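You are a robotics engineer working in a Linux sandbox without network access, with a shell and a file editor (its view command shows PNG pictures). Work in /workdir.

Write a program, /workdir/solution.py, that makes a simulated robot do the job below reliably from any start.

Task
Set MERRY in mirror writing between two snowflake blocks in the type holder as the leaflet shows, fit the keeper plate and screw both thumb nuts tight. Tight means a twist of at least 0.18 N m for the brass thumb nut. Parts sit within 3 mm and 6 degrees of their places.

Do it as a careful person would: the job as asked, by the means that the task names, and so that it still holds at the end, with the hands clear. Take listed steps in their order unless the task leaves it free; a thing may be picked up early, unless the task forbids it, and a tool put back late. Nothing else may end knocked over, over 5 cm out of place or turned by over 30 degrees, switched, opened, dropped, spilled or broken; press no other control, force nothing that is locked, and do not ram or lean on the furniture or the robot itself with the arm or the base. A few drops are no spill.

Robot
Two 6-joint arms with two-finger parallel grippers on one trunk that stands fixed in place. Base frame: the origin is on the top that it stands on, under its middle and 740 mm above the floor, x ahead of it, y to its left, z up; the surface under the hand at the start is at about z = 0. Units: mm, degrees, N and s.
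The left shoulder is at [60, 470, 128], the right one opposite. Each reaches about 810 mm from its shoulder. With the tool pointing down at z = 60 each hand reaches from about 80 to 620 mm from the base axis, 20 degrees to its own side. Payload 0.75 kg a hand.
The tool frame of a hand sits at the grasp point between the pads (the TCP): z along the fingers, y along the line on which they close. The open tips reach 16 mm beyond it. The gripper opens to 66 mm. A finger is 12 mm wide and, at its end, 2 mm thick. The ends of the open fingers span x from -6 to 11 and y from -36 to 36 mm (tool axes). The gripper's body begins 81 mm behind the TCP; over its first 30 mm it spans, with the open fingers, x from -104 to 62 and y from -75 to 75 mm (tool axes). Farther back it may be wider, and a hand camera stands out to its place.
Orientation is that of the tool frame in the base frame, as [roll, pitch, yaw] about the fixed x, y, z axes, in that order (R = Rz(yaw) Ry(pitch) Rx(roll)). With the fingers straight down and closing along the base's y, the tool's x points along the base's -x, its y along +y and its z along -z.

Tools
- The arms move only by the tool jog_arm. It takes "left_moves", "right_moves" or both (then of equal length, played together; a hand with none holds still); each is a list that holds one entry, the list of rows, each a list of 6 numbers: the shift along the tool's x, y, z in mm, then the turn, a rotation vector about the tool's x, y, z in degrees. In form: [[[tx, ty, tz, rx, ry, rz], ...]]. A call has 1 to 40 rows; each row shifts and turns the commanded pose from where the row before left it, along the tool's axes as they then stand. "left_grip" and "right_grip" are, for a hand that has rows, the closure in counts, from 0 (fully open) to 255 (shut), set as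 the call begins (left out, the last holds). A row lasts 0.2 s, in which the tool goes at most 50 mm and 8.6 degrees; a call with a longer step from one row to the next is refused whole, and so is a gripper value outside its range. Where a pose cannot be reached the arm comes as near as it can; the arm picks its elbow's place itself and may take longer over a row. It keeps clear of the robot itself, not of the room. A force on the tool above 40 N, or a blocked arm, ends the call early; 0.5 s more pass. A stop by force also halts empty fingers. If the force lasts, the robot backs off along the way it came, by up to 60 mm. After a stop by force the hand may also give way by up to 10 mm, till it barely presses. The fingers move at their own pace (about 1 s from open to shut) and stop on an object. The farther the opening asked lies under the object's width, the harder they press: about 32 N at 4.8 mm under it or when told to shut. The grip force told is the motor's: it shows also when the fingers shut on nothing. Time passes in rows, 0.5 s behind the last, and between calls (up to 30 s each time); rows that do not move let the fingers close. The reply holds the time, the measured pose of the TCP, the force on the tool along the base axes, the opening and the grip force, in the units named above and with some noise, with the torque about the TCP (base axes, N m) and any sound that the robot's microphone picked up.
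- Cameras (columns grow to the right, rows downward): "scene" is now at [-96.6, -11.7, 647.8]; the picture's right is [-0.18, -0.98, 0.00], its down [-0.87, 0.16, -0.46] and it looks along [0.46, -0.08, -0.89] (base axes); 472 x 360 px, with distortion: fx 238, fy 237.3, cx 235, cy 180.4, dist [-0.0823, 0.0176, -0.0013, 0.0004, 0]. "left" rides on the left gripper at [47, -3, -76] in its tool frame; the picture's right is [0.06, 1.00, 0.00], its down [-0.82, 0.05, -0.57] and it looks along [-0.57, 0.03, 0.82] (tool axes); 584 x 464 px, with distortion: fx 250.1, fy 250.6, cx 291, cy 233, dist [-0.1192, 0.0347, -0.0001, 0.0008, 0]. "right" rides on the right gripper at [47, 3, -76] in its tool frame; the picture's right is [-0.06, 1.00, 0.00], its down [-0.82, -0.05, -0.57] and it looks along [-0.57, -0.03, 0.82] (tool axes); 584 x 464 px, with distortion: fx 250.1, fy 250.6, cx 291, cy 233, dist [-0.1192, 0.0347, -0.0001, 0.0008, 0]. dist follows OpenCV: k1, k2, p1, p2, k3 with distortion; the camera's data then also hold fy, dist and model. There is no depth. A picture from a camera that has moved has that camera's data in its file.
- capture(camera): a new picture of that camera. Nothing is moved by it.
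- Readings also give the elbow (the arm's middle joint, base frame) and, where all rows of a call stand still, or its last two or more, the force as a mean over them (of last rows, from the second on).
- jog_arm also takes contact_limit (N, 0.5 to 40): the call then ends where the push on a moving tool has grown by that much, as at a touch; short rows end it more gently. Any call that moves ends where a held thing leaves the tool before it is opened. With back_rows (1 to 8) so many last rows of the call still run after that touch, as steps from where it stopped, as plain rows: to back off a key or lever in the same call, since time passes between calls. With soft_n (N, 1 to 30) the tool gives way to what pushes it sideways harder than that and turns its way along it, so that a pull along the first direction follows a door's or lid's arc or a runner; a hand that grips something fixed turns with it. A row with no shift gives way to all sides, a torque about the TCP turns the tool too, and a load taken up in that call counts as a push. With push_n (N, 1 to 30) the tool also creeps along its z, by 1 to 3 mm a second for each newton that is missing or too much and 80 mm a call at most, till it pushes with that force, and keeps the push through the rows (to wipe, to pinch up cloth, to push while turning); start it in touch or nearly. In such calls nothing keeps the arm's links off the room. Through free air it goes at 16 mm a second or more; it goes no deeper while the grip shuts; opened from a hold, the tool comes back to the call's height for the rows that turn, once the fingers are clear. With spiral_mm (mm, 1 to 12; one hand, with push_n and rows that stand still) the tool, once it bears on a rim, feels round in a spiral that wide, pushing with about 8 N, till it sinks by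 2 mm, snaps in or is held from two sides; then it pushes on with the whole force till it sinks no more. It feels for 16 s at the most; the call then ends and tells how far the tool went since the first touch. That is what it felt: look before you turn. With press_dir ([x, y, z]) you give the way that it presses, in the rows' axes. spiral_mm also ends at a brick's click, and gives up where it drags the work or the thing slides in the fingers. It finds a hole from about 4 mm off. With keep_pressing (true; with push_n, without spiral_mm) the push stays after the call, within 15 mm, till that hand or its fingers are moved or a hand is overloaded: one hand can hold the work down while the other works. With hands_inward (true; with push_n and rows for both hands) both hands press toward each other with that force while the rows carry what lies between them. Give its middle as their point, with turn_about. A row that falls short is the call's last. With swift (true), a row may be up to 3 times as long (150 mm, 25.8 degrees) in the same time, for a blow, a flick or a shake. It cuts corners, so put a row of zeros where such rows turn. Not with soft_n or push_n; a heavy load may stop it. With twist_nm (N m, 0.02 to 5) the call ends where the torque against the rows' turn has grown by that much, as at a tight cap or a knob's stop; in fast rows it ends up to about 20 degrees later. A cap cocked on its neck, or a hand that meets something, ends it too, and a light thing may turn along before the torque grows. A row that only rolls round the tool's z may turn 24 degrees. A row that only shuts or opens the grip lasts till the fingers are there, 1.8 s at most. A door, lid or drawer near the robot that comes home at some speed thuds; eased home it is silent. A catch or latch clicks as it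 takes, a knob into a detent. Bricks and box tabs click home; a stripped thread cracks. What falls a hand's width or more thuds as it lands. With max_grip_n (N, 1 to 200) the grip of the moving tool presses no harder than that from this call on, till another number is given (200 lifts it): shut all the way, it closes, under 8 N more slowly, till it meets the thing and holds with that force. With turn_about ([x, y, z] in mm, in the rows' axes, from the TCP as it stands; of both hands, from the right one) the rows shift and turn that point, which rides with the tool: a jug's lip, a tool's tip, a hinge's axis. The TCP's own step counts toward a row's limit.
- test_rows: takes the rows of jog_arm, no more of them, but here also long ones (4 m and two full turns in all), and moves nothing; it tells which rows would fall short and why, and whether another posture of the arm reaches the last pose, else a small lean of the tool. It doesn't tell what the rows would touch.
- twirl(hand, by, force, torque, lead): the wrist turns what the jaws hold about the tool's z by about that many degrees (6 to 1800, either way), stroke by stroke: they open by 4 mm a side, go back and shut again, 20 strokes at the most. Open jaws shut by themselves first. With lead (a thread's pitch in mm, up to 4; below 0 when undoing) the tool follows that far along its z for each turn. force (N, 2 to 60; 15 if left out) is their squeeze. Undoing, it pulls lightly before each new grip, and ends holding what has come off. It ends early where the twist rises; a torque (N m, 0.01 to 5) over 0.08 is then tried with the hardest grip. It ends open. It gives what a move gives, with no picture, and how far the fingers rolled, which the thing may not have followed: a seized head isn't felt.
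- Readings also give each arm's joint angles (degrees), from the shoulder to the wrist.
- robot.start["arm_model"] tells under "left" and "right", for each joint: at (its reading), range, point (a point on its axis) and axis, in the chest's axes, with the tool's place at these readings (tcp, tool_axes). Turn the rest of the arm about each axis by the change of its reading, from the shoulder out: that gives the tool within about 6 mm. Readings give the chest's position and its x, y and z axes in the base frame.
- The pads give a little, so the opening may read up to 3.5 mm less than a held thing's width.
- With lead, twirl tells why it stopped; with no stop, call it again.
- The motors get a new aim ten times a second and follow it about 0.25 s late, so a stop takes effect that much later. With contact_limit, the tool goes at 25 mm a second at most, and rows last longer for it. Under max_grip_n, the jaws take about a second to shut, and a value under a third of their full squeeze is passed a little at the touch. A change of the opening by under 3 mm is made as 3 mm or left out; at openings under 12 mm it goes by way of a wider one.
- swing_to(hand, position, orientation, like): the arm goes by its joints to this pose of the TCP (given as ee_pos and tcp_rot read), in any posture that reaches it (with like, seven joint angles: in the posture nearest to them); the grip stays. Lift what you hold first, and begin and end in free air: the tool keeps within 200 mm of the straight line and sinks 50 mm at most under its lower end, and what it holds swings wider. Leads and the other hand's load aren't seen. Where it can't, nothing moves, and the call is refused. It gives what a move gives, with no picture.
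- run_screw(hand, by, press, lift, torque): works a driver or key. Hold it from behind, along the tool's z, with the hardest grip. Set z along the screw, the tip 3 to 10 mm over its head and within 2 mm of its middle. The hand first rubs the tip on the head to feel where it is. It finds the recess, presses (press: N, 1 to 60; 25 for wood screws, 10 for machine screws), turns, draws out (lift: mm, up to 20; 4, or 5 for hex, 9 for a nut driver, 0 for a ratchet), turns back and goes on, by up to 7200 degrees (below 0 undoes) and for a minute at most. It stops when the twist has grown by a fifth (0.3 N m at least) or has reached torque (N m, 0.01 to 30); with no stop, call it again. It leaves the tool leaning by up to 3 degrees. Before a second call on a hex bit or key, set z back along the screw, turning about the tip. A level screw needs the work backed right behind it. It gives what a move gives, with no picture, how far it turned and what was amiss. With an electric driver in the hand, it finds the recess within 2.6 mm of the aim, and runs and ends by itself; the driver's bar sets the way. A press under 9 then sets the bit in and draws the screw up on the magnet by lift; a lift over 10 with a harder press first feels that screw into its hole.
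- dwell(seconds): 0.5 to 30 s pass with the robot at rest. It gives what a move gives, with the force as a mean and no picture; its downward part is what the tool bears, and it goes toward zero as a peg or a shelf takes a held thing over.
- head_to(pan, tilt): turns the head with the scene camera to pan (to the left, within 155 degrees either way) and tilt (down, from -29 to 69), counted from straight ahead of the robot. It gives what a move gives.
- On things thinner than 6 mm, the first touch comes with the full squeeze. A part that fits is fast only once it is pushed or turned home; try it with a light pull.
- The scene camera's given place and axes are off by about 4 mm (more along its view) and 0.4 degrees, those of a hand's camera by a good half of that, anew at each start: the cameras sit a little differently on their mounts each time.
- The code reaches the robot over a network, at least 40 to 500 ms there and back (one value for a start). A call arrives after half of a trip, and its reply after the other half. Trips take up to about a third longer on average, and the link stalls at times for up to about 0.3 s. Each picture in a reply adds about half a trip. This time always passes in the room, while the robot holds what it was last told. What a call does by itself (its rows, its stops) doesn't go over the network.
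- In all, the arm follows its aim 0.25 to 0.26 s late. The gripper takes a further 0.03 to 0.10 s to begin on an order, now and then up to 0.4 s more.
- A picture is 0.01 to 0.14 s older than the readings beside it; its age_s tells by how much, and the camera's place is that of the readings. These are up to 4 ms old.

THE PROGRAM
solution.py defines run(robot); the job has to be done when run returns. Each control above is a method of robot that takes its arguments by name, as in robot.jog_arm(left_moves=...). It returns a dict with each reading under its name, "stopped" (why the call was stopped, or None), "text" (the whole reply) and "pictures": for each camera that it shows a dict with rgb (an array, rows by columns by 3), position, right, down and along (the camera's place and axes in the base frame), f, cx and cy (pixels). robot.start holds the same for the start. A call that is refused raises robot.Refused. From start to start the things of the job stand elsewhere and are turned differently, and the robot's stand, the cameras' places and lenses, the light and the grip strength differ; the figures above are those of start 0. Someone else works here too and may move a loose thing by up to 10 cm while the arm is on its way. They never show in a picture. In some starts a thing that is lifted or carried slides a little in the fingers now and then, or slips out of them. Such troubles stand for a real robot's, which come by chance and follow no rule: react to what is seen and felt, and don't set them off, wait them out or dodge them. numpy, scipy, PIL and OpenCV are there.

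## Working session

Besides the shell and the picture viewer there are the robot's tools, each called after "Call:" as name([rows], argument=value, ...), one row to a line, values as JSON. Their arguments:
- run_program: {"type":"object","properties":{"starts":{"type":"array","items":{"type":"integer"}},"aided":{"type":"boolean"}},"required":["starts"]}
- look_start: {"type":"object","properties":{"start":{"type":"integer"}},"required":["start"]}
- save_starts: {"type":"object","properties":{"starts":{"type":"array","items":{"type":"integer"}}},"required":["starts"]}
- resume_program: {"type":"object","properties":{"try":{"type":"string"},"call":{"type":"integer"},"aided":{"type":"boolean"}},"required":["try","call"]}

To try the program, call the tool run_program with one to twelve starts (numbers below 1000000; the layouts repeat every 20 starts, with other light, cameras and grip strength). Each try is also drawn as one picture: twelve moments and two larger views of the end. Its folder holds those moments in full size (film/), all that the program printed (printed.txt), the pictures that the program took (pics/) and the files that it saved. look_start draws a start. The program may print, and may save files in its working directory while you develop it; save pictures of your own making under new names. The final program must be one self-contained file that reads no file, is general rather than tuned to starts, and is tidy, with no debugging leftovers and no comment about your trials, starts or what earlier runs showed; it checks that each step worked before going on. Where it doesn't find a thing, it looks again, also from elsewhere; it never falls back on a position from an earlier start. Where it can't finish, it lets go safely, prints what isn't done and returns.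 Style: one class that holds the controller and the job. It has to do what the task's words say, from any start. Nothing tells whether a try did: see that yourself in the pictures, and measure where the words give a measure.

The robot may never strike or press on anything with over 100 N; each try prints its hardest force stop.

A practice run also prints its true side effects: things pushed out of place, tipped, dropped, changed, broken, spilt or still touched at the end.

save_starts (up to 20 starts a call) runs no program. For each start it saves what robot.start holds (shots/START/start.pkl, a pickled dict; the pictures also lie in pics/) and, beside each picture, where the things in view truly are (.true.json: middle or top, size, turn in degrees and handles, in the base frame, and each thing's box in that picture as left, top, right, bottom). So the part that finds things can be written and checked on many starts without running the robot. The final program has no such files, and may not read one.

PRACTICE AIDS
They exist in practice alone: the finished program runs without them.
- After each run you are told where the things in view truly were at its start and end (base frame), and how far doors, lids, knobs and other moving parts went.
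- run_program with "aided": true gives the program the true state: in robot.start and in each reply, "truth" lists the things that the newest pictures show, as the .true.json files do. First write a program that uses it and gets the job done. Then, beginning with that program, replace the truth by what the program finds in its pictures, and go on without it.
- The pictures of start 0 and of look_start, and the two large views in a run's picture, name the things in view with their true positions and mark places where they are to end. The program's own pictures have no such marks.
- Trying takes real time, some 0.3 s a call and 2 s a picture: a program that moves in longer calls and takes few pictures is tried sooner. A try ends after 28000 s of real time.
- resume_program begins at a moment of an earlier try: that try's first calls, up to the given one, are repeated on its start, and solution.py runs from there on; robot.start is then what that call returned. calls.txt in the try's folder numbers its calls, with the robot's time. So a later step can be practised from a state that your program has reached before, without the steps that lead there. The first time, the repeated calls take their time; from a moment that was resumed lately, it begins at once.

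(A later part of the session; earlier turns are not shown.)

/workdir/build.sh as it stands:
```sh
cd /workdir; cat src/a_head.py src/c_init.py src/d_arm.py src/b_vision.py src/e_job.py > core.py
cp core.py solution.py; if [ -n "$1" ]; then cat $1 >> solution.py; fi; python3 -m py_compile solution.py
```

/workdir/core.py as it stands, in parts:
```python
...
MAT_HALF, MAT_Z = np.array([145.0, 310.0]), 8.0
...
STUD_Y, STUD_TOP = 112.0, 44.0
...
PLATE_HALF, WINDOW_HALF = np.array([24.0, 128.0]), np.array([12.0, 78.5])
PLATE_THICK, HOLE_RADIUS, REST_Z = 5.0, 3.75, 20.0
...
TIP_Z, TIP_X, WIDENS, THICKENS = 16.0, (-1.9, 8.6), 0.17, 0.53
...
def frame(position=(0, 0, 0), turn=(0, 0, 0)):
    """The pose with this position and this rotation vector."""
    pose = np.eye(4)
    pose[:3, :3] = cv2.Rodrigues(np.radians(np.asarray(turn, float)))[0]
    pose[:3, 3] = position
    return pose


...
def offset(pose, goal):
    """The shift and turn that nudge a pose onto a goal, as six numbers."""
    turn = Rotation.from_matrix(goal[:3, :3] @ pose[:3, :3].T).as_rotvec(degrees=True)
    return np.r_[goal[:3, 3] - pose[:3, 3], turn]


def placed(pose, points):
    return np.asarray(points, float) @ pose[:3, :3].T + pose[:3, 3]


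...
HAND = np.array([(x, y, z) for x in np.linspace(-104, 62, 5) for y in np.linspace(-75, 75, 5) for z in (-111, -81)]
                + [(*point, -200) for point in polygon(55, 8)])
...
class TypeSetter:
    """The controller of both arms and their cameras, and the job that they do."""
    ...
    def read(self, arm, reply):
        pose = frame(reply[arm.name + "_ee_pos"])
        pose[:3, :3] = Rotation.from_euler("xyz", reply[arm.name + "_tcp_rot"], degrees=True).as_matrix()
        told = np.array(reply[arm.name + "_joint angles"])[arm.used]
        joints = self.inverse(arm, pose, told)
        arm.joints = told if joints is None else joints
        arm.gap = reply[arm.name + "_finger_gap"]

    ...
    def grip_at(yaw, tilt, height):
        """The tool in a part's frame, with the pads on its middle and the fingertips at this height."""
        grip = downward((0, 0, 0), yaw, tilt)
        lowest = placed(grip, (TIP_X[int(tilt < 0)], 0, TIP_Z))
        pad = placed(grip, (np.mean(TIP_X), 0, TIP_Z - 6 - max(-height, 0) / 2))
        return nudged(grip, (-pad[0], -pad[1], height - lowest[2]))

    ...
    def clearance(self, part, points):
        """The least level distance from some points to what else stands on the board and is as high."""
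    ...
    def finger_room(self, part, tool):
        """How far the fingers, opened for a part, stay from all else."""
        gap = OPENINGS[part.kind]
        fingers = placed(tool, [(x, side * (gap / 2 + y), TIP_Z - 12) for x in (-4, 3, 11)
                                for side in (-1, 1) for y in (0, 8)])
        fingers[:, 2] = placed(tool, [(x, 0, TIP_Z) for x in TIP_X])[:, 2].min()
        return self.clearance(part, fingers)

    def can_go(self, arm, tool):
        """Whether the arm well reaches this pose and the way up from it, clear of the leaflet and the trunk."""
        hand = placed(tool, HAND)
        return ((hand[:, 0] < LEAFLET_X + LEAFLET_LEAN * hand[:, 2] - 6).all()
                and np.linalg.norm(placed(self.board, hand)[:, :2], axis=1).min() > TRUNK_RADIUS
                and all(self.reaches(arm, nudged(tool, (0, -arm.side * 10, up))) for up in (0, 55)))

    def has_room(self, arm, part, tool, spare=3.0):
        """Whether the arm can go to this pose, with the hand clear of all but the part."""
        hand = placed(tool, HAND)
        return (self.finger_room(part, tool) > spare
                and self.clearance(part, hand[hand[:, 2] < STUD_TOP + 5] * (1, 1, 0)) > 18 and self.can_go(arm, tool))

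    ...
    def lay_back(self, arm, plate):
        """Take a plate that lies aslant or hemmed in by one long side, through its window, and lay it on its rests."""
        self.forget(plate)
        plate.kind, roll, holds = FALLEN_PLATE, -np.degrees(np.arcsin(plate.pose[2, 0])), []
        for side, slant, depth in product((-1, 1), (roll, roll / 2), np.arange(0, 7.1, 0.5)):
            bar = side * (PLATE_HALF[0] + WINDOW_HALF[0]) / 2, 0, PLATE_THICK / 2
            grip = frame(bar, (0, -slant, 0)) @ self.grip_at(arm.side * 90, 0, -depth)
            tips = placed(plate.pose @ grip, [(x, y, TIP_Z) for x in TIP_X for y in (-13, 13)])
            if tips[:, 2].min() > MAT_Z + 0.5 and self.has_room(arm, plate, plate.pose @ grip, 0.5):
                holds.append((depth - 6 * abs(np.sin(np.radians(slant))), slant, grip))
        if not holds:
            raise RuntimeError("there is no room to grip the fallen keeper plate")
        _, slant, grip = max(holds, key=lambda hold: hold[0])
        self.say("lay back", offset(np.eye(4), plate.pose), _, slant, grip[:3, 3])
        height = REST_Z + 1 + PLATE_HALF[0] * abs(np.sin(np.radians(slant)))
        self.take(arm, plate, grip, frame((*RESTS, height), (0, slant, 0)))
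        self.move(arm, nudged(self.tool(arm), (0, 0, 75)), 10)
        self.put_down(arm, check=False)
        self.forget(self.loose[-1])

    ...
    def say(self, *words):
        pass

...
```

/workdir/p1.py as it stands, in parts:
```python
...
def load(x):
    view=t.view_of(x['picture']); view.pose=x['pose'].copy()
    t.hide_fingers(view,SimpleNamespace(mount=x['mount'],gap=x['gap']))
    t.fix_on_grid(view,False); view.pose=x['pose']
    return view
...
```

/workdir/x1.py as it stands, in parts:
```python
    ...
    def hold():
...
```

```bash
cd /workdir && grep -n -A40 "TEST DROP" runs/031_start1/out.txt | cut -c1-220 | head -70; ls runs/031_start0 runs/031_start0/film
```

```text
103:[251 v60] TEST DROP at [ 68.5 -26.7  72.4   0.2  -0.3   0.2]
104-[254 v60] TEST truth [([69.0, -32.0, 16.0], 0, 17, [8.0, 27.0])]
105-[254 v60] TROUBLE test drop
106-[258 v61] plates 20.00 0 0.6569343 [((0.89), array([ 68., -29.,   7.,  -0.,  -6.,   0.]))]
107-[258 v61] plates 8.00 0 0.70297587 [((0.89), array([ 68., -29.,   7.,  -0.,  -6.,   0.]))]
108-[258 v61] plates 16 20 0.7492608 [((0.82), array([ 68., -28.,   8.,   0.,   3.,   0.])), ((0.98), array([ 69., -27.,  15.,   0., -17.,   0.]))]
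109-[260 v62] plate 0.47 [ 0.9  9.2 39.3  0.6  3.6  0.1]
110-[260 v62] lay back [ 68.6 -26.5  15.3   0.1 -16.6   0.1] 6.13 -8.30 [19.3 -3.3 11.4]
111-[269 v65] grip fallen keeper plate 0.00 True 1.00 [-5.7  1.3 -2.7 -0.5  1.3  0.8]
112-[269 v65] TROUBLE the fingers have missed the fallen keeper plate
113-[273 v66] plate 0.43 [ 0.5  7.  39.8  0.3  4.2  0.1]
114-[282 v69] plates 20.00 0 0.44637844 [((0.88), array([76., 28.,  6., -0., -5.,  0.]))]
115-[282 v69] plates 8.00 0 0.45704663 [((0.88), array([76., 28.,  6., -0., -5.,  0.]))]
116-[282 v69] plates 16 20 0.47309282 [((0.98), array([ 77.,  28.,  16.,  -0., -19.,   0.])), ((0.98), array([ 77.,  28.,  16.,  -0., -19.,   0.]))]
117-[282 v69] TROUBLE there is no room to grip the fallen keeper plate
118-[284 v70] plate 0.47 [ 0.4  9.3 39.4  0.5  3.7  0.1]
119-[293 v73] plates 20.00 0 0.4576081 [((0.88), array([76., 28.,  6.,  0., -4.,  0.]))]
120-[293 v73] plates 8.00 0 0.45704663 [((0.88), array([76., 28.,  5., -0., -4.,  0.]))]
121-[293 v73] plates 16 20 0.47427556 [((0.98), array([ 77.,  28.,  16.,  -0., -19.,   0.])), ((0.98), array([ 77.,  28.,  17.,   0., -19.,   0.]))]
122-[293 v73] TROUBLE there is no room to grip the fallen keeper plate
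123-[295 v74] plate 0.42 [ 0.8  7.6 38.8  0.6  3.6  0.1]
124-[304 v77] plates 20.00 0 0.46209997 [((0.87), array([76., 28.,  7., -0., -4.,  0.]))]
125-[304 v77] plates 8.00 0 0.4548007 [((0.87), array([76., 28.,  6., -1., -4.,  0.]))]
126-[304 v77] plates 16 20 0.46599644 [((0.97), array([ 77.,  28.,  16.,  -1., -19.,   0.])), ((0.98), array([ 77.,  28.,  16.,  -0., -20.,   0.]))]
127-[304 v77] TROUBLE there is no room to grip the fallen keeper plate
128-[306 v78] plate 0.47 [ 0.8  8.6 38.7  0.8  3.2  0.1]
129-[315 v81] plates 20.00 0 0.45255476 [((0.87), array([76., 28.,  6.,  0., -4.,  0.]))]
130-[315 v81] plates 8.00 0 0.45648512 [((0.87), array([76., 28.,  6., -0., -4.,  0.]))]
131-[315 v81] plates 16 20 0.47250146 [((0.98), array([ 77.,  28.,  16.,  -0., -19.,   0.])), ((0.98), array([ 77.,  28.,  16.,  -0., -19.,   0.]))]
132-[315 v81] TROUBLE there is no room to grip the fallen keeper plate
133-[317 v82] plate 0.44 [ 0.4  7.  39.5  0.4  4.1  0.1]
134-[326 v85] plates 20.00 0 0.45536217 [((0.88), array([76., 28.,  6., -0., -4.,  0.]))]
135-[326 v85] plates 8.00 0 0.460977 [((0.88), array([76., 28.,  5., -0., -4.,  0.]))]
136-[326 v85] plates 16 20 0.47072735 [((0.98), array([ 77.,  28.,  16.,  -0., -19.,   0.])), ((0.98), array([ 77.,  28.,  17.,  -0., -19.,   0.]))]
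137-[326 v85] TROUBLE there is no room to grip the fallen keeper plate
138-[328 v86] plate 0.46 [ 0.7  9.5 39.3  0.5  4.1  0.1]
139-[337 v89] plates 20.00 0 0.45143178 [((0.87), array([76., 28.,  6., -0., -4.,  0.]))]
140-[337 v89] plates 8.00 0 0.45536217 [((0.87), array([76., 28.,  6., -0., -4.,  0.]))]
141-[337 v89] plates 16 20 0.46599644 [((0.98), array([ 77.,  28.,  16.,  -0., -19.,   0.])), ((0.98), array([ 77.,  28.,  17.,   0., -20.,   0.]))]
142-[337 v89] TROUBLE there is no room to grip the fallen keeper plate
143-[339 v90] plate 0.45 [ 0.5  7.1 39.1  0.4  3.9  0.1]
runs/031_start0:
calls.txt
film
film.png
jogs.pkl
out.txt
pics
printed.txt
solution.py
views.pkl

runs/031_start0/film:
00_0s.png
01_23s.png
02_52s.png
03_68s.png
04_93s.png
05_120s.png
06_150s.png
07_190s.png
08_239s.png
09_282s.png
10_351s.png
11_427s.png
```

```bash
cd /workdir && cat p1.py; cat > p2.py <<'EOF'
import pickle, sys, numpy as np
from core import *
np.set_printoptions(suppress=True, precision=1, linewidth=200)
for st, pose in ((0, (30, -8, 24, 0, 33, -4)), (1, (77, 28, 16, 0, -19, 0)), (1, (68.6, -26.5, 15.3, 0, -16.6, 0))):
    start = pickle.load(open(f"shots/{st}/start.pkl", "rb"))
    views = pickle.load(open(f"runs/031_start{st}/views.pkl", "rb"))
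    t = TypeSetter(SimpleNamespace(start=start))
    t.board = views[-1]["board"]
    arm = t.right
    arm.bias = views[-1]["bias"]
    plate = SimpleNamespace(kind=FALLEN_PLATE, pose=frame(pose[:3], pose[3:]))
    roll = -np.degrees(np.arcsin(plate.pose[2, 0]))
    print("start", st, "roll", roll)
    for along, side, slant, depth in product((0, -25, 25), (-1, 1), (roll, roll / 2, 0), (0, 2, 4, 6)):
        bar = side * (PLATE_HALF[0] + WINDOW_HALF[0]) / 2, along, PLATE_THICK / 2
        grip = frame(bar, (0, -slant, 0)) @ t.grip_at(arm.side * 90, 0, -depth)
        tool = plate.pose @ grip
        tips = placed(tool, [(x, y, TIP_Z) for x in TIP_X for y in (-13, 13)])
        hand = placed(tool, HAND)
        if depth in (0, 4):
            print(along, side, round(slant), depth, "tips", tips[:, 2].min().round(1), "room", round(t.finger_room(plate, tool), 1), "hand", round(t.clearance(plate, hand[hand[:, 2] < STUD_TOP + 5] * (1, 1, 0))) if (hand[:, 2] < STUD_TOP + 5).any() else "-", "go", t.can_go(arm, tool))
EOF
python3 p2.py
```

```text
import pickle,re,sys,time,numpy as np
from core import *
np.set_printoptions(suppress=True,precision=1,linewidth=200)
class T(TypeSetter):
    def __init__(self):
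        bore, hole = polygon(NUT_BORE, 16)[::-1], polygon(HOLE_RADIUS, 16)[::-1]
        self.edges = {PLATE: outline([rectangle(PLATE_HALF), rectangle(WINDOW_HALF)[::-1], hole + (0, STUD_Y), hole - (0, STUD_Y)], PLATE_THICK)}
    def say(self,*w):
        if len(sys.argv)>2: print('     ',*w)
t=T()
def load(x):
    view=t.view_of(x['picture']); view.pose=x['pose'].copy()
    t.hide_fingers(view,SimpleNamespace(mount=x['mount'],gap=x['gap']))
    t.fix_on_grid(view,False); view.pose=x['pose']
    return view
for s in eval(sys.argv[1]):
    v=pickle.load(open(f'/workdir/runs/030_start{s}/views.pkl','rb'))
    k=int(re.search(r'v(\d+)\] TEST DROP',open(f'/workdir/runs/030_start{s}/out.txt').read())[1])
    for j in (0,k+1,k+3):
        x=v[j]
        if x['tool'][2,3]<150: continue
        tr=[(placed(np.linalg.inv(x['board']),q['centre']).round(),round(q['yaw']+90),q['tilt']) for q in x['truth'] if 'plate' in q['name']]
        t0=time.time(); r=t.find_plates(load(x),(50,-30),125)
        print(s,j,tr,[(round(p.score,2),placed(p.pose,(0,0,2.5)),offset(np.eye(4),p.pose)[3:]) for p in r],round(time.time()-t0,1))
start 0 roll 32.96909794295771
0 -1 33 0 tips 35.8 room -9.4 hand - go True
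0 -1 33 4 tips 31.8 room -9.4 hand - go True
0 -1 16 0 tips 32.1 room -11.4 hand - go True
0 -1 16 4 tips 28.3 room -11.9 hand - go True
0 -1 0 0 tips 28.7 room -6.0 hand - go True
0 -1 0 4 tips 25.4 room -8.1 hand - go True
0 1 33 0 tips 16.2 room -5.5 hand - go True
0 1 33 4 tips 12.2 room -5.5 hand - go True
0 1 16 0 tips 12.5 room -1.3 hand - go True
0 1 16 4 tips 8.7 room -2.4 hand - go True
0 1 0 0 tips 9.1 room 4.2 hand - go True
0 1 0 4 tips 5.8 room 2.0 hand - go True
-25 -1 33 0 tips 36.3 room -9.3 hand - go True
-25 -1 33 4 tips 32.3 room -9.3 hand - go True
-25 -1 16 0 tips 32.6 room -11.9 hand - go True
-25 -1 16 4 tips 28.8 room -10.8 hand - go True
-25 -1 0 0 tips 29.2 room -7.6 hand - go True
-25 -1 0 4 tips 25.8 room -9.8 hand - go True
-25 1 33 0 tips 16.7 room -7.2 hand - go True
-25 1 33 4 tips 12.7 room -7.2 hand - go True
-25 1 16 0 tips 13.0 room -3.0 hand - go True
-25 1 16 4 tips 9.2 room -4.1 hand - go True
-25 1 0 0 tips 9.6 room 2.5 hand - go True
-25 1 0 4 tips 6.3 room 0.3 hand - go True
25 -1 33 0 tips 35.3 room -11.0 hand - go True
25 -1 33 4 tips 31.3 room -11.0 hand - go True
25 -1 16 0 tips 31.6 room -9.8 hand - go True
25 -1 16 4 tips 27.8 room -10.9 hand - go True
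25 -1 0 0 tips 28.2 room -4.3 hand - go True
25 -1 0 4 tips 24.9 room -6.5 hand - go True
25 1 33 0 tips 15.7 room -3.9 hand - go True
25 1 33 4 tips 11.7 room -3.9 hand - go True
25 1 16 0 tips 12.0 room 0.3 hand - go True
25 1 16 4 tips 8.2 room -0.8 hand - go True
25 1 0 0 tips 8.6 room 5.8 hand - go True
25 1 0 4 tips 5.3 room 3.6 hand - go True
start 1 roll -19.0
0 -1 -19 0 tips 12.5 room 7.7 hand - go False
0 -1 -19 4 tips 8.5 room 7.7 hand - go False
0 -1 -10 0 tips 10.4 room 6.0 hand - go False
0 -1 -10 4 tips 6.4 room 6.6 hand - go False
0 -1 0 0 tips 8.3 room 4.8 hand - go True
0 -1 0 4 tips 4.5 room 6.1 hand - go True
0 1 -19 0 tips 24.2 room 49.7 hand - go False
0 1 -19 4 tips 20.2 room 13.3 hand - go False
0 1 -10 0 tips 22.1 room 48.0 hand - go False
0 1 -10 4 tips 18.1 room 13.3 hand - go False
0 1 0 0 tips 20.0 room 46.9 hand - go False
0 1 0 4 tips 16.2 room 48.2 hand - go False
-25 -1 -19 0 tips 12.5 room 7.7 hand - go False
-25 -1 -19 4 tips 8.5 room 7.7 hand - go False
-25 -1 -10 0 tips 10.4 room 6.0 hand - go True
-25 -1 -10 4 tips 6.4 room 6.6 hand - go True
-25 -1 0 0 tips 8.3 room 4.8 hand - go True
-25 -1 0 4 tips 4.5 room 6.1 hand - go True
-25 1 -19 0 tips 24.2 room 49.7 hand - go False
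-25 1 -19 4 tips 20.2 room 38.3 hand - go False
-25 1 -10 0 tips 22.1 room 48.0 hand - go False
-25 1 -10 4 tips 18.1 room 38.3 hand - go False
-25 1 0 0 tips 20.0 room 46.9 hand - go True
-25 1 0 4 tips 16.2 room 48.2 hand - go True
25 -1 -19 0 tips 12.5 room 6.3 hand - go False
25 -1 -19 4 tips 8.5 room 6.3 hand - go False
25 -1 -10 0 tips 10.4 room 6.0 hand - go False
25 -1 -10 4 tips 6.4 room 6.6 hand - go False
25 -1 0 0 tips 8.3 room 4.8 hand - go False
25 -1 0 4 tips 4.5 room 6.1 hand - go False
25 1 -19 0 tips 24.2 room 49.7 hand - go False
25 1 -19 4 tips 20.2 room -3.7 hand - go False
25 1 -10 0 tips 22.1 room 48.0 hand - go False
25 1 -10 4 tips 18.1 room -3.7 hand - go False
25 1 0 0 tips 20.0 room 46.9 hand - go False
25 1 0 4 tips 16.2 room 48.2 hand - go False
start 1 roll -16.599999999999998
0 -1 -17 0 tips 12.6 room -0.9 hand - go True
0 -1 -17 4 tips 8.6 room -0.9 hand - go True
0 -1 -8 0 tips 10.7 room -2.4 hand - go True
0 -1 -8 4 tips 6.7 room -1.8 hand - go True
0 -1 0 0 tips 8.8 room -3.5 hand - go True
0 -1 0 4 tips 5.0 room -2.3 hand - go True
0 1 -17 0 tips 22.8 room 41.6 hand - go True
0 1 -17 4 tips 18.8 room 33.6 hand - go True
0 1 -8 0 tips 21.0 room 40.1 hand - go True
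0 1 -8 4 tips 17.0 room 32.7 hand - go True
0 1 0 0 tips 19.1 room 39.0 hand - go True
0 1 0 4 tips 15.3 room 32.2 hand - go True
-25 -1 -17 0 tips 12.6 room -0.9 hand - go True
-25 -1 -17 4 tips 8.6 room -0.9 hand - go True
-25 -1 -8 0 tips 10.7 room -2.4 hand - go True
-25 -1 -8 4 tips 6.7 room -1.8 hand - go True
-25 -1 0 0 tips 8.8 room -3.5 hand - go True
-25 -1 0 4 tips 5.0 room -2.3 hand - go True
-25 1 -17 0 tips 22.8 room 41.6 hand - go True
-25 1 -17 4 tips 18.8 room 33.6 hand - go True
-25 1 -8 0 tips 21.0 room 40.1 hand - go True
-25 1 -8 4 tips 17.0 room 32.7 hand - go True
-25 1 0 0 tips 19.1 room 39.0 hand - go True
-25 1 0 4 tips 15.3 room 32.2 hand - go True
25 -1 -17 0 tips 12.6 room -0.9 hand - go True
25 -1 -17 4 tips 8.6 room -0.9 hand - go True
25 -1 -8 0 tips 10.7 room -2.4 hand - go True
25 -1 -8 4 tips 6.7 room -1.8 hand - go True
25 -1 0 0 tips 8.8 room -3.5 hand - go True
25 -1 0 4 tips 5.0 room -2.3 hand - go True
25 1 -17 0 tips 22.8 room 41.6 hand - go False
25 1 -17 4 tips 18.8 room 33.6 hand - go False
25 1 -8 0 tips 21.0 room 40.1 hand - go True
25 1 -8 4 tips 17.0 room 32.7 hand - go True
25 1 0 0 tips 19.1 room 39.0 hand - go True
25 1 0 4 tips 15.3 room 32.2 hand - go True
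```

```bash
cd /workdir && cat ed.py && python3 - <<'EOF'
from ed import *
s = open(J).read()
a = s.index("        plate.kind, roll, holds = FALLEN_PLATE")
b = s.index("        height = REST_Z + 1 + PLATE_HALF[0]")
new = '''        plate.kind, roll = FALLEN_PLATE, -np.degrees(np.arcsin(plate.pose[2, 0]))
        holds = product(np.arange(0, 7.1, 0.5), (roll, roll / 2, 0), (0, -25, 25, -50), (-1, 1))
        for depth, slant, along, side in sorted(holds, key=lambda hold: (abs(hold[1]) + abs(hold[2])) / 10 - hold[0]):
            bar = side * (PLATE_HALF[0] + WINDOW_HALF[0]) / 2, along, PLATE_THICK / 2
            grip = frame(bar, (0, -slant, 0)) @ self.grip_at(arm.side * 90, 0, -depth)
            tips = placed(plate.pose @ grip, [(x, y, TIP_Z) for x in TIP_X for y in (-13, 13)])
            if tips[:, 2].min() > MAT_Z + 0.5 and self.has_room(arm, plate, plate.pose @ grip, 0.5):
                break
        else:
            raise RuntimeError("there is no room to grip the fallen keeper plate")
        self.say("lay back", offset(np.eye(4), plate.pose), depth, slant, along, side)
'''
open(J, "w").write(s[:a] + new + s[b:])
EOF
sh build.sh dev_plate.py && grep -n -A22 "def lay_back" core.py
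```

```text
H,V,J,I,A=('/workdir/src/'+n for n in ('a_head.py','b_vision.py','e_job.py','c_init.py','d_arm.py'))
def sub(path, old, new, count=1):
    s=open(path).read()
    assert s.count(old)>=1, (path, old)
    open(path,'w').write(s.replace(old,new,count))
def between(path, start, end, new):
    s=open(path).read()
    a=s.index(start); b=s.index(end,a)
    open(path,'w').write(s[:a]+new+s[b:])
1227:    def lay_back(self, arm, plate):
1228-        """Take a plate that lies aslant or hemmed in by one long side, through its window, and lay it on its rests."""
1229-        self.forget(plate)
1230-        plate.kind, roll = FALLEN_PLATE, -np.degrees(np.arcsin(plate.pose[2, 0]))
1231-        holds = product(np.arange(0, 7.1, 0.5), (roll, roll / 2, 0), (0, -25, 25, -50), (-1, 1))
1232-        for depth, slant, along, side in sorted(holds, key=lambda hold: (abs(hold[1]) + abs(hold[2])) / 10 - hold[0]):
1233-            bar = side * (PLATE_HALF[0] + WINDOW_HALF[0]) / 2, along, PLATE_THICK / 2
1234-            grip = frame(bar, (0, -slant, 0)) @ self.grip_at(arm.side * 90, 0, -depth)
1235-            tips = placed(plate.pose @ grip, [(x, y, TIP_Z) for x in TIP_X for y in (-13, 13)])
1236-            if tips[:, 2].min() > MAT_Z + 0.5 and self.has_room(arm, plate, plate.pose @ grip, 0.5):
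1237-                break
1238-        else:
1239-            raise RuntimeError("there is no room to grip the fallen keeper plate")
1240-        self.say("lay back", offset(np.eye(4), plate.pose), depth, slant, along, side)
1241-        height = REST_Z + 1 + PLATE_HALF[0] * abs(np.sin(np.radians(slant)))
1242-        self.take(arm, plate, grip, frame((*RESTS, height), (0, slant, 0)))
1243-        self.move(arm, nudged(self.tool(arm), (0, 0, 75)), 10)
1244-        self.put_down(arm, check=False)
1245-        self.forget(self.loose[-1])
1246-
1247-    def fetch(self, arm, kind, goal):
1248-        """Get a part of this kind into the hand, with a grip that suits its goal."""
1249-        for _ in range(6):
```

Call:
run_program(starts=[0,1,2,4,5,7,14,18,9,12], aided=true)

```text
start 0: the program ran to its end; ended at 823 s after 563 calls; force stops 0; side effects: none; picture: runs/032_start0/film.png
truly, at the start (base frame, mm): snowflake type block middle [283.0, 135.0, 20.0], turned -105.0 degrees; letter m type block middle [164.0, 200.0, 20.0], turned -90.0 degrees; letter e type block middle [350.0, 200.0, 20.0], turned -90.0 degrees; letter r type block middle [181.0, 101.0, 20.0], turned -117.0 degrees; letter r type block middle [350.0, 148.0, 20.0], turned -90.0 degrees; letter y type block middle [226.0, 200.0, 20.0], turned -90.0 degrees; snowflake type block middle [164.0, 148.0, 20.0], turned -90.0 degrees; keeper plate middle [355.0, -100.0, 23.0], turned -90.0 degrees; brass thumb nut middle [280.0, -275.0, 16.0], turned -90.0 degrees; brass thumb nut middle [223.0, -258.0, 16.0], turned -101.0 degrees; leaflet middle [531.0, -83.0, 133.0], turned -91.0 degrees; iron type holder middle [250.0, -60.0, 26.0], turned -90.0 degrees; type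 project board middle [250.0, -60.0, 10.0], turned -90.0 degrees; letter n type block middle [288.0, 200.0, 20.0], turned -90.0 degrees; letter l type block middle [226.0, 148.0, 20.0], turned -90.0 degrees
truly, at the end (base frame, mm): snowflake type block middle [249.0, -126.0, 25.0], turned -90.0 degrees; letter m type block middle [249.0, -104.0, 25.0], turned -90.0 degrees; letter e type block middle [249.0, -83.0, 25.0], turned -90.0 degrees; letter r type block middle [249.0, -61.0, 25.0], turned -90.0 degrees; letter r type block middle [249.0, -39.0, 25.0], turned -90.0 degrees; letter y type block middle [249.0, -17.0, 25.0], turned -90.0 degrees; snowflake type block middle [249.0, 6.0, 25.0], turned -90.0 degrees; keeper plate middle [249.0, -60.0, 22.0], turned -90.0 degrees; brass thumb nut middle [249.0, 52.0, 32.0], turned -118.0 degrees; brass thumb nut middle [249.0, -172.0, 32.0], turned 176.0 degrees; letter n type block middle [288.0, 200.0, 20.0], turned -90.0 degrees; tin middle [125.0, -655.0, 12.0], turned -90.0 degrees; letter l type block middle [226.0, 148.0, 20.0], turned -90.0 degrees; snowman middle [30.0, -650.0, 31.0], turned -90.0 degrees; iron type holder middle [249.0, -60.0, 26.0], turned -90.0 degrees; type project board middle [250.0, -60.0, 10.0], turned -90.0 degrees
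Trouble: test drop
Done.

start 1: the program ran to its end; ended at 349 s after 269 calls; force stops 0; side effects: ty keeper is still touched; picture: runs/032_start1/film.png
truly, at the start (base frame, mm): snowflake type block middle [388.0, 198.0, 20.0], turned -90.0 degrees; letter m type block middle [264.0, 250.0, 20.0], turned -90.0 degrees; letter e type block middle [435.0, 257.0, 20.0], turned -13.0 degrees; letter r type block middle [264.0, 146.0, 20.0], turned -90.0 degrees; letter r type block middle [450.0, 198.0, 20.0], turned -90.0 degrees; letter y type block middle [326.0, 250.0, 20.0], turned -90.0 degrees; snowflake type block middle [264.0, 198.0, 20.0], turned -90.0 degrees; keeper plate middle [455.0, -50.0, 23.0], turned -90.0 degrees; brass thumb nut middle [380.0, -225.0, 16.0], turned -90.0 degrees; brass thumb nut middle [310.0, -225.0, 16.0], turned -90.0 degrees; letter n type block middle [388.0, 250.0, 20.0], turned -90.0 degrees; letter l type block middle [326.0, 198.0, 20.0], turned -90.0 degrees; tin middle [225.0, -605.0, 12.0], turned -90.0 degrees; iron type holder middle [350.0, -10.0, 26.0], turned -90.0 degrees; type project board middle [350.0, -10.0, 10.0], turned -90.0 degrees; leaflet middle [622.0, -75.0, 133.0], turned -88.0 degrees
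truly, at the end (base frame, mm): snowflake type block middle [349.0, -77.0, 26.0], turned -90.0 degrees; letter m type block middle [349.0, -55.0, 26.0], turned -90.0 degrees; letter e type block middle [349.0, -33.0, 26.0], turned -90.0 degrees; letter r type block middle [349.0, -11.0, 26.0], turned -90.0 degrees; letter r type block middle [349.0, 11.0, 26.0], turned -90.0 degrees; letter y type block middle [349.0, 32.0, 26.0], turned -90.0 degrees; snowflake type block middle [349.0, 56.0, 26.0], turned -90.0 degrees; keeper plate middle [389.0, -23.0, 91.0], turned -90.0 degrees; brass thumb nut middle [380.0, -225.0, 16.0], turned -90.0 degrees; brass thumb nut middle [310.0, -225.0, 16.0], turned -90.0 degrees; iron type holder middle [349.0, -10.0, 26.0], turned -90.0 degrees; type project board middle [350.0, -10.0, 10.0], turned -90.0 degrees; leaflet middle [622.0, -75.0, 133.0], turned -88.0 degrees; letter l type block middle [326.0, 198.0, 20.0], turned -90.0 degrees; letter n type block middle [388.0, 250.0, 20.0], turned -90.0 degrees
Trouble: test drop
Trouble: the right arm cannot reach [125. -44.  80.]
Trouble: the right arm cannot reach [125. -44.  80.]
Trouble: the right arm cannot reach [125. -44.  80.]
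Trouble: the right arm cannot reach [125. -44.  80.]
Trouble: the right arm cannot reach [125. -44.  80.]
Trouble: the right arm cannot reach [125. -44.  80.]
Trouble: the right arm cannot reach [125. -44.  80.]
Trouble: the right arm cannot reach [125. -44.  80.]
Trouble: the right arm cannot reach [125. -44.  80.]
Trouble: the right arm cannot reach [125. -44.  80.]
Trouble: the right arm cannot reach [125. -44.  80.]
Trouble: the right arm cannot reach [125. -44.  80.]
Trouble: the right arm cannot reach [125. -44.  80.]
Trouble: the right arm cannot reach [125. -44.  80.]
Trouble: the right arm cannot reach [125. -44.  80.]
Trouble: the right arm cannot reach [125. -44.  80.]
Trouble: the right arm cannot reach [125. -44.  80.]
Trouble: the right arm cannot reach [125. -44.  80.]
Trouble: the right arm cannot reach [125. -44.  80.]
Trouble: the right arm cannot reach [125. -44.  80.]
Trouble: the right arm cannot reach [125. -44.  80.]
Trouble: the right arm cannot reach [125. -44.  80.]
Trouble: the right arm cannot reach [125. -44.  80.]
Not done: fitting the keeper plate, tightening the right thumb nut, tightening the left thumb nut

start 2: the program ran to its end; ended at 913 s after 546 calls; force stops 0; side effects: none; picture: runs/032_start2/film.png
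truly, at the start (base frame, mm): snowflake type block middle [291.0, 158.0, 20.0], turned -131.0 degrees; letter m type block middle [176.0, 214.0, 20.0], turned 123.0 degrees; letter e type block middle [350.0, 200.0, 20.0], turned -90.0 degrees; letter r type block middle [164.0, 96.0, 20.0], turned -90.0 degrees; letter r type block middle [350.0, 148.0, 20.0], turned -90.0 degrees; letter y type block middle [226.0, 200.0, 20.0], turned -90.0 degrees; snowflake type block middle [178.0, 142.0, 20.0], turned 17.0 degrees; keeper plate middle [355.0, -100.0, 23.0], turned -90.0 degrees; brass thumb nut middle [280.0, -275.0, 16.0], turned -90.0 degrees; brass thumb nut middle [210.0, -275.0, 16.0], turned -90.0 degrees; letter n type block middle [288.0, 200.0, 20.0], turned -90.0 degrees; iron type holder middle [250.0, -60.0, 26.0], turned -90.0 degrees; letter l type block middle [226.0, 148.0, 20.0], turned -90.0 degrees; type project board middle [250.0, -60.0, 10.0], turned -90.0 degrees; leaflet middle [519.0, 9.0, 133.0], turned -88.0 degrees
truly, at the end (base frame, mm): snowflake type block middle [248.0, 8.0, 25.0], turned -90.0 degrees; letter m type block middle [248.0, -103.0, 25.0], turned -90.0 degrees; letter e type block middle [248.0, -81.0, 25.0], turned -90.0 degrees; letter r type block middle [248.0, -59.0, 25.0], turned -90.0 degrees; letter r type block middle [248.0, -37.0, 25.0], turned -90.0 degrees; letter y type block middle [248.0, -15.0, 25.0], turned -90.0 degrees; snowflake type block middle [248.0, -124.0, 25.0], turned 90.0 degrees; keeper plate middle [248.0, -57.0, 22.0], turned -90.0 degrees; brass thumb nut middle [248.0, -170.0, 32.0], turned -177.0 degrees; brass thumb nut middle [248.0, 54.0, 32.0], turned -107.0 degrees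; letter n type block middle [286.0, 201.0, 20.0], turned -90.0 degrees; tin middle [125.0, -655.0, 12.0], turned -90.0 degrees; letter l type block middle [224.0, 149.0, 20.0], turned -90.0 degrees; snowman middle [30.0, -650.0, 31.0], turned -90.0 degrees; iron type holder middle [248.0, -58.0, 26.0], turned -90.0 degrees; type project board middle [249.0, -59.0, 10.0], turned -90.0 degrees
Trouble: test drop
Done.

start 4: the program ran to its end; ended at 937 s after 552 calls; force stops 0; side effects: none; picture: runs/032_start4/film.png
truly, at the start (base frame, mm): snowflake type block middle [288.0, 148.0, 20.0], turned -90.0 degrees; letter m type block middle [164.0, 200.0, 20.0], turned -90.0 degrees; letter e type block middle [350.0, 200.0, 20.0], turned -90.0 degrees; letter r type block middle [164.0, 96.0, 20.0], turned -90.0 degrees; letter r type block middle [350.0, 148.0, 20.0], turned -90.0 degrees; letter y type block middle [226.0, 200.0, 20.0], turned -90.0 degrees; snowflake type block middle [173.0, 161.0, 20.0], turned 108.0 degrees; keeper plate middle [355.0, -100.0, 23.0], turned -90.0 degrees; brass thumb nut middle [280.0, -275.0, 16.0], turned -90.0 degrees; brass thumb nut middle [191.0, -295.0, 16.0], turned -122.0 degrees; iron type holder middle [250.0, -60.0, 26.0], turned -90.0 degrees; leaflet middle [526.0, -132.0, 133.0], turned -89.0 degrees; type project board middle [250.0, -60.0, 10.0], turned -90.0 degrees; letter n type block middle [288.0, 200.0, 20.0], turned -90.0 degrees; letter l type block middle [226.0, 148.0, 20.0], turned -90.0 degrees
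truly, at the end (base frame, mm): snowflake type block middle [248.0, -126.0, 25.0], turned -90.0 degrees; letter m type block middle [249.0, -104.0, 25.0], turned -90.0 degrees; letter e type block middle [249.0, -82.0, 25.0], turned -90.0 degrees; letter r type block middle [249.0, -60.0, 25.0], turned -90.0 degrees; letter r type block middle [249.0, -39.0, 25.0], turned -90.0 degrees; letter y type block middle [249.0, -17.0, 25.0], turned -90.0 degrees; snowflake type block middle [249.0, 6.0, 25.0], turned 90.0 degrees; keeper plate middle [249.0, -58.0, 22.0], turned -90.0 degrees; brass thumb nut middle [248.0, -172.0, 32.0], turned -170.0 degrees; brass thumb nut middle [248.0, 52.0, 32.0], turned -137.0 degrees; letter n type block middle [287.0, 200.0, 20.0], turned -90.0 degrees; tin middle [125.0, -655.0, 12.0], turned -90.0 degrees; letter l type block middle [225.0, 148.0, 20.0], turned -90.0 degrees; snowman middle [30.0, -650.0, 31.0], turned -90.0 degrees; leaflet middle [526.0, -132.0, 133.0], turned -89.0 degrees; iron type holder middle [248.0, -60.0, 26.0], turned -90.0 degrees
Trouble: test drop
Trouble: the thumb nut is no longer where it was seen
Done.

start 5: the program ran to its end; ended at 808 s after 544 calls; force stops 0; side effects: none; picture: runs/032_start5/film.png
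truly, at the start (base frame, mm): snowflake type block middle [288.0, 148.0, 20.0], turned -90.0 degrees; letter m type block middle [164.0, 200.0, 20.0], turned -90.0 degrees; letter e type block middle [350.0, 200.0, 20.0], turned -90.0 degrees; letter r type block middle [164.0, 96.0, 20.0], turned -90.0 degrees; letter r type block middle [350.0, 148.0, 20.0], turned -90.0 degrees; letter y type block middle [226.0, 200.0, 20.0], turned -90.0 degrees; snowflake type block middle [164.0, 148.0, 20.0], turned -90.0 degrees; keeper plate middle [355.0, -100.0, 23.0], turned -90.0 degrees; brass thumb nut middle [280.0, -275.0, 16.0], turned -90.0 degrees; brass thumb nut middle [210.0, -275.0, 16.0], turned -90.0 degrees; iron type holder middle [250.0, -60.0, 26.0], turned -90.0 degrees; type project board middle [250.0, -60.0, 10.0], turned -90.0 degrees; letter n type block middle [288.0, 200.0, 20.0], turned -90.0 degrees; leaflet middle [524.0, 16.0, 133.0], turned -91.0 degrees; letter l type block middle [226.0, 148.0, 20.0], turned -90.0 degrees
truly, at the end (base frame, mm): snowflake type block middle [249.0, -126.0, 25.0], turned -90.0 degrees; letter m type block middle [249.0, -104.0, 25.0], turned -90.0 degrees; letter e type block middle [249.0, -83.0, 25.0], turned -90.0 degrees; letter r type block middle [249.0, -61.0, 25.0], turned -90.0 degrees; letter r type block middle [249.0, -39.0, 25.0], turned -90.0 degrees; letter y type block middle [249.0, -17.0, 25.0], turned -90.0 degrees; snowflake type block middle [249.0, 5.0, 25.0], turned -90.0 degrees; keeper plate middle [250.0, -60.0, 22.0], turned -90.0 degrees; brass thumb nut middle [248.0, -172.0, 32.0], turned -176.0 degrees; brass thumb nut middle [249.0, 52.0, 32.0], turned -114.0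 degrees; letter n type block middle [287.0, 200.0, 20.0], turned -90.0 degrees; tin middle [125.0, -655.0, 12.0], turned -90.0 degrees; letter l type block middle [225.0, 148.0, 20.0], turned -90.0 degrees; snowman middle [30.0, -650.0, 31.0], turned -90.0 degrees; iron type holder middle [249.0, -60.0, 26.0], turned -90.0 degrees; type project board middle [249.0, -60.0, 10.0], turned -90.0 degrees
Trouble: test drop
Done.

start 7: the program ran to its end; ended at 780 s after 519 calls; force stops 0; side effects: none; picture: runs/032_start7/film.png
truly, at the start (base frame, mm): snowflake type block middle [288.0, 148.0, 20.0], turned -90.0 degrees; letter m type block middle [164.0, 200.0, 20.0], turned -90.0 degrees; letter e type block middle [350.0, 200.0, 20.0], turned -90.0 degrees; letter r type block middle [164.0, 96.0, 20.0], turned -90.0 degrees; letter r type block middle [350.0, 148.0, 20.0], turned -90.0 degrees; letter y type block middle [226.0, 200.0, 20.0], turned -90.0 degrees; snowflake type block middle [164.0, 148.0, 20.0], turned -90.0 degrees; keeper plate middle [355.0, -100.0, 23.0], turned -90.0 degrees; brass thumb nut middle [280.0, -275.0, 16.0], turned -90.0 degrees; brass thumb nut middle [210.0, -275.0, 16.0], turned -90.0 degrees; leaflet middle [525.0, -75.0, 133.0], turned -87.0 degrees; iron type holder middle [250.0, -60.0, 26.0], turned -90.0 degrees; letter n type block middle [288.0, 200.0, 20.0], turned -90.0 degrees; type project board middle [250.0, -60.0, 10.0], turned -90.0 degrees; letter l type block middle [226.0, 148.0, 20.0], turned -90.0 degrees
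truly, at the end (base frame, mm): snowflake type block middle [249.0, -124.0, 25.0], turned -90.0 degrees; letter m type block middle [249.0, -102.0, 25.0], turned -90.0 degrees; letter e type block middle [249.0, -80.0, 25.0], turned -90.0 degrees; letter r type block middle [249.0, -59.0, 25.0], turned -90.0 degrees; letter r type block middle [249.0, -37.0, 25.0], turned -90.0 degrees; letter y type block middle [248.0, -15.0, 25.0], turned -90.0 degrees; snowflake type block middle [248.0, 8.0, 25.0], turned -90.0 degrees; keeper plate middle [249.0, -58.0, 22.0], turned -90.0 degrees; brass thumb nut middle [248.0, -170.0, 32.0], turned -170.0 degrees; brass thumb nut middle [248.0, 54.0, 32.0], turned -107.0 degrees; letter n type block middle [286.0, 202.0, 20.0], turned -90.0 degrees; tin middle [125.0, -655.0, 12.0], turned -90.0 degrees; letter l type block middle [224.0, 150.0, 20.0], turned -90.0 degrees; iron type holder middle [248.0, -58.0, 26.0], turned -90.0 degrees; type project board middle [249.0, -58.0, 10.0], turned -90.0 degrees
Trouble: test drop
Done.

start 14: the program ran to its end; ended at 917 s after 571 calls; force stops 0; side effects: none; picture: runs/032_start14/film.png
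truly, at the start (base frame, mm): snowflake type block middle [370.0, 180.0, 20.0], turned 168.0 degrees; letter m type block middle [264.0, 250.0, 20.0], turned -90.0 degrees; letter e type block middle [450.0, 250.0, 20.0], turned -90.0 degrees; letter r type block middle [264.0, 146.0, 20.0], turned -90.0 degrees; letter r type block middle [430.0, 178.0, 20.0], turned -91.0 degrees; letter y type block middle [326.0, 250.0, 20.0], turned -90.0 degrees; snowflake type block middle [264.0, 198.0, 20.0], turned -90.0 degrees; keeper plate middle [455.0, -50.0, 23.0], turned -90.0 degrees; brass thumb nut middle [380.0, -225.0, 16.0], turned -90.0 degrees; brass thumb nut middle [310.0, -225.0, 16.0], turned -90.0 degrees; letter l type block middle [326.0, 198.0, 20.0], turned -90.0 degrees; letter n type block middle [388.0, 250.0, 20.0], turned -90.0 degrees; tin middle [225.0, -605.0, 12.0], turned -90.0 degrees; iron type holder middle [350.0, -10.0, 26.0], turned -90.0 degrees; type project board middle [350.0, -10.0, 10.0], turned -90.0 degrees; snowman middle [130.0, -600.0, 31.0], turned -90.0 degrees
truly, at the end (base frame, mm): snowflake type block middle [349.0, -76.0, 25.0], turned 90.0 degrees; letter m type block middle [349.0, -55.0, 25.0], turned -90.0 degrees; letter e type block middle [349.0, -33.0, 25.0], turned -90.0 degrees; letter r type block middle [349.0, -11.0, 25.0], turned -90.0 degrees; letter r type block middle [349.0, 11.0, 25.0], turned -90.0 degrees; letter y type block middle [349.0, 33.0, 25.0], turned -90.0 degrees; snowflake type block middle [349.0, 56.0, 25.0], turned -90.0 degrees; keeper plate middle [349.0, -10.0, 22.0], turned -91.0 degrees; brass thumb nut middle [349.0, -122.0, 32.0], turned -173.0 degrees; brass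 thumb nut middle [349.0, 102.0, 32.0], turned -115.0 degrees; tin middle [225.0, -605.0, 12.0], turned -90.0 degrees; letter n type block middle [388.0, 249.0, 20.0], turned -90.0 degrees; snowman middle [130.0, -600.0, 31.0], turned -90.0 degrees; letter l type block middle [325.0, 197.0, 20.0], turned -90.0 degrees; cube middle [35.0, -605.0, 18.0], turned -78.0 degrees
Trouble: test drop
Done.

start 18: the program ran to its end; ended at 910 s after 597 calls; force stops 0; side effects: none; picture: runs/032_start18/film.png
truly, at the start (base frame, mm): snowflake type block middle [388.0, 198.0, 20.0], turned -90.0 degrees; letter m type block middle [264.0, 250.0, 20.0], turned -90.0 degrees; letter e type block middle [450.0, 250.0, 20.0], turned -90.0 degrees; letter r type block middle [264.0, 146.0, 20.0], turned -90.0 degrees; letter r type block middle [450.0, 198.0, 20.0], turned -90.0 degrees; letter y type block middle [326.0, 250.0, 20.0], turned -90.0 degrees; snowflake type block middle [279.0, 191.0, 20.0], turned 171.0 degrees; keeper plate middle [455.0, -50.0, 23.0], turned -90.0 degrees; brass thumb nut middle [380.0, -225.0, 16.0], turned -90.0 degrees; brass thumb nut middle [310.0, -225.0, 16.0], turned -90.0 degrees; letter l type block middle [326.0, 198.0, 20.0], turned -90.0 degrees; letter n type block middle [388.0, 250.0, 20.0], turned -90.0 degrees; tin middle [225.0, -605.0, 12.0], turned -90.0 degrees; iron type holder middle [350.0, -10.0, 26.0], turned -90.0 degrees; type project board middle [350.0, -10.0, 10.0], turned -90.0 degrees
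truly, at the end (base frame, mm): snowflake type block middle [349.0, -76.0, 25.0], turned -90.0 degrees; letter m type block middle [350.0, -54.0, 25.0], turned -90.0 degrees; letter e type block middle [350.0, -33.0, 25.0], turned -90.0 degrees; letter r type block middle [350.0, -11.0, 25.0], turned -90.0 degrees; letter r type block middle [350.0, 11.0, 25.0], turned -90.0 degrees; letter y type block middle [350.0, 33.0, 25.0], turned -90.0 degrees; snowflake type block middle [350.0, 56.0, 25.0], turned 90.0 degrees; keeper plate middle [350.0, -10.0, 22.0], turned -90.0 degrees; brass thumb nut middle [349.0, -122.0, 32.0], turned -173.0 degrees; brass thumb nut middle [350.0, 102.0, 32.0], turned -107.0 degrees; tin middle [225.0, -605.0, 12.0], turned -90.0 degrees; letter n type block middle [388.0, 250.0, 20.0], turned -90.0 degrees; snowman middle [130.0, -600.0, 31.0], turned -90.0 degrees; letter l type block middle [326.0, 198.0, 20.0], turned -90.0 degrees; cube middle [35.0, -605.0, 18.0], turned -78.0 degrees
Trouble: test drop
Trouble: stopped in row 4 (right hand): the held thing left the tool; the commanded pose is now the measured one
Done.

start 9: the program ran to its end; ended at 1053 s after 612 calls; force stops 0; side effects: none; picture: runs/032_start9/film.png
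truly, at the start (base frame, mm): snowflake type block middle [288.0, 148.0, 20.0], turned -90.0 degrees; letter m type block middle [151.0, 189.0, 20.0], turned -62.0 degrees; letter e type block middle [350.0, 200.0, 20.0], turned -90.0 degrees; letter r type block middle [164.0, 96.0, 20.0], turned -90.0 degrees; letter r type block middle [336.0, 157.0, 20.0], turned -67.0 degrees; letter y type block middle [226.0, 200.0, 20.0], turned -90.0 degrees; snowflake type block middle [164.0, 148.0, 20.0], turned -90.0 degrees; keeper plate middle [355.0, -100.0, 23.0], turned -90.0 degrees; brass thumb nut middle [261.0, -255.0, 16.0], turned -100.0 degrees; brass thumb nut middle [210.0, -275.0, 16.0], turned -90.0 degrees; leaflet middle [512.0, -114.0, 133.0], turned -91.0 degrees; iron type holder middle [250.0, -60.0, 26.0], turned -90.0 degrees; type project board middle [250.0, -60.0, 10.0], turned -90.0 degrees; letter n type block middle [288.0, 200.0, 20.0], turned -90.0 degrees; letter l type block middle [226.0, 148.0, 20.0], turned -90.0 degrees
truly, at the end (base frame, mm): snowflake type block middle [249.0, -126.0, 25.0], turned -90.0 degrees; letter m type block middle [249.0, -104.0, 25.0], turned -90.0 degrees; letter e type block middle [248.0, -82.0, 25.0], turned -90.0 degrees; letter r type block middle [249.0, -60.0, 25.0], turned -90.0 degrees; letter r type block middle [249.0, -39.0, 25.0], turned -90.0 degrees; letter y type block middle [249.0, -17.0, 25.0], turned -90.0 degrees; snowflake type block middle [249.0, 5.0, 25.0], turned -90.0 degrees; keeper plate middle [249.0, -59.0, 22.0], turned -90.0 degrees; brass thumb nut middle [248.0, -171.0, 32.0], turned 172.0 degrees; brass thumb nut middle [248.0, 53.0, 32.0], turned -129.0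 degrees; letter n type block middle [287.0, 200.0, 20.0], turned -90.0 degrees; tin middle [125.0, -655.0, 12.0], turned -90.0 degrees; letter l type block middle [225.0, 148.0, 20.0], turned -90.0 degrees; snowman middle [30.0, -650.0, 31.0], turned -90.0 degrees; leaflet middle [512.0, -114.0, 133.0], turned -91.0 degrees; iron type holder middle [248.0, -59.0, 26.0], turned -90.0 degrees
Trouble: test drop
Done.

start 12: the program ran to its end; ended at 806 s after 531 calls; force stops 0; side effects: none; picture: runs/032_start12/film.png
truly, at the start (base frame, mm): snowflake type block middle [277.0, 151.0, 20.0], turned 24.0 degrees; letter m type block middle [162.0, 184.0, 20.0], turned -94.0 degrees; letter e type block middle [350.0, 200.0, 20.0], turned -90.0 degrees; letter r type block middle [164.0, 96.0, 20.0], turned -90.0 degrees; letter r type block middle [350.0, 148.0, 20.0], turned -90.0 degrees; letter y type block middle [226.0, 200.0, 20.0], turned -90.0 degrees; snowflake type block middle [164.0, 148.0, 20.0], turned -90.0 degrees; keeper plate middle [355.0, -100.0, 23.0], turned -90.0 degrees; brass thumb nut middle [280.0, -275.0, 16.0], turned -90.0 degrees; brass thumb nut middle [210.0, -275.0, 16.0], turned -90.0 degrees; leaflet middle [530.0, -43.0, 133.0], turned -90.0 degrees; iron type holder middle [250.0, -60.0, 26.0], turned -90.0 degrees; type project board middle [250.0, -60.0, 10.0], turned -90.0 degrees; letter n type block middle [288.0, 200.0, 20.0], turned -90.0 degrees; letter l type block middle [226.0, 148.0, 20.0], turned -90.0 degrees
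truly, at the end (base frame, mm): snowflake type block middle [248.0, -127.0, 25.0], turned 90.0 degrees; letter m type block middle [248.0, -105.0, 25.0], turned -90.0 degrees; letter e type block middle [248.0, -84.0, 25.0], turned -90.0 degrees; letter r type block middle [249.0, -62.0, 25.0], turned -90.0 degrees; letter r type block middle [249.0, -40.0, 25.0], turned -90.0 degrees; letter y type block middle [249.0, -18.0, 25.0], turned -90.0 degrees; snowflake type block middle [249.0, 4.0, 25.0], turned -90.0 degrees; keeper plate middle [248.0, -60.0, 22.0], turned -90.0 degrees; brass thumb nut middle [248.0, -173.0, 32.0], turned -177.0 degrees; brass thumb nut middle [249.0, 51.0, 32.0], turned -99.0 degrees; letter n type block middle [287.0, 199.0, 20.0], turned -90.0 degrees; tin middle [125.0, -655.0, 12.0], turned -90.0 degrees; letter l type block middle [225.0, 147.0, 20.0], turned -90.0 degrees; snowman middle [30.0, -650.0, 31.0], turned -90.0 degrees; iron type holder middle [248.0, -61.0, 26.0], turned -90.0 degrees; type project board middle [249.0, -61.0, 10.0], turned -90.0 degrees
Trouble: test drop
Trouble: stopped in row 4 (right hand): the held thing left the tool; the commanded pose is now the measured one
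Done.
```

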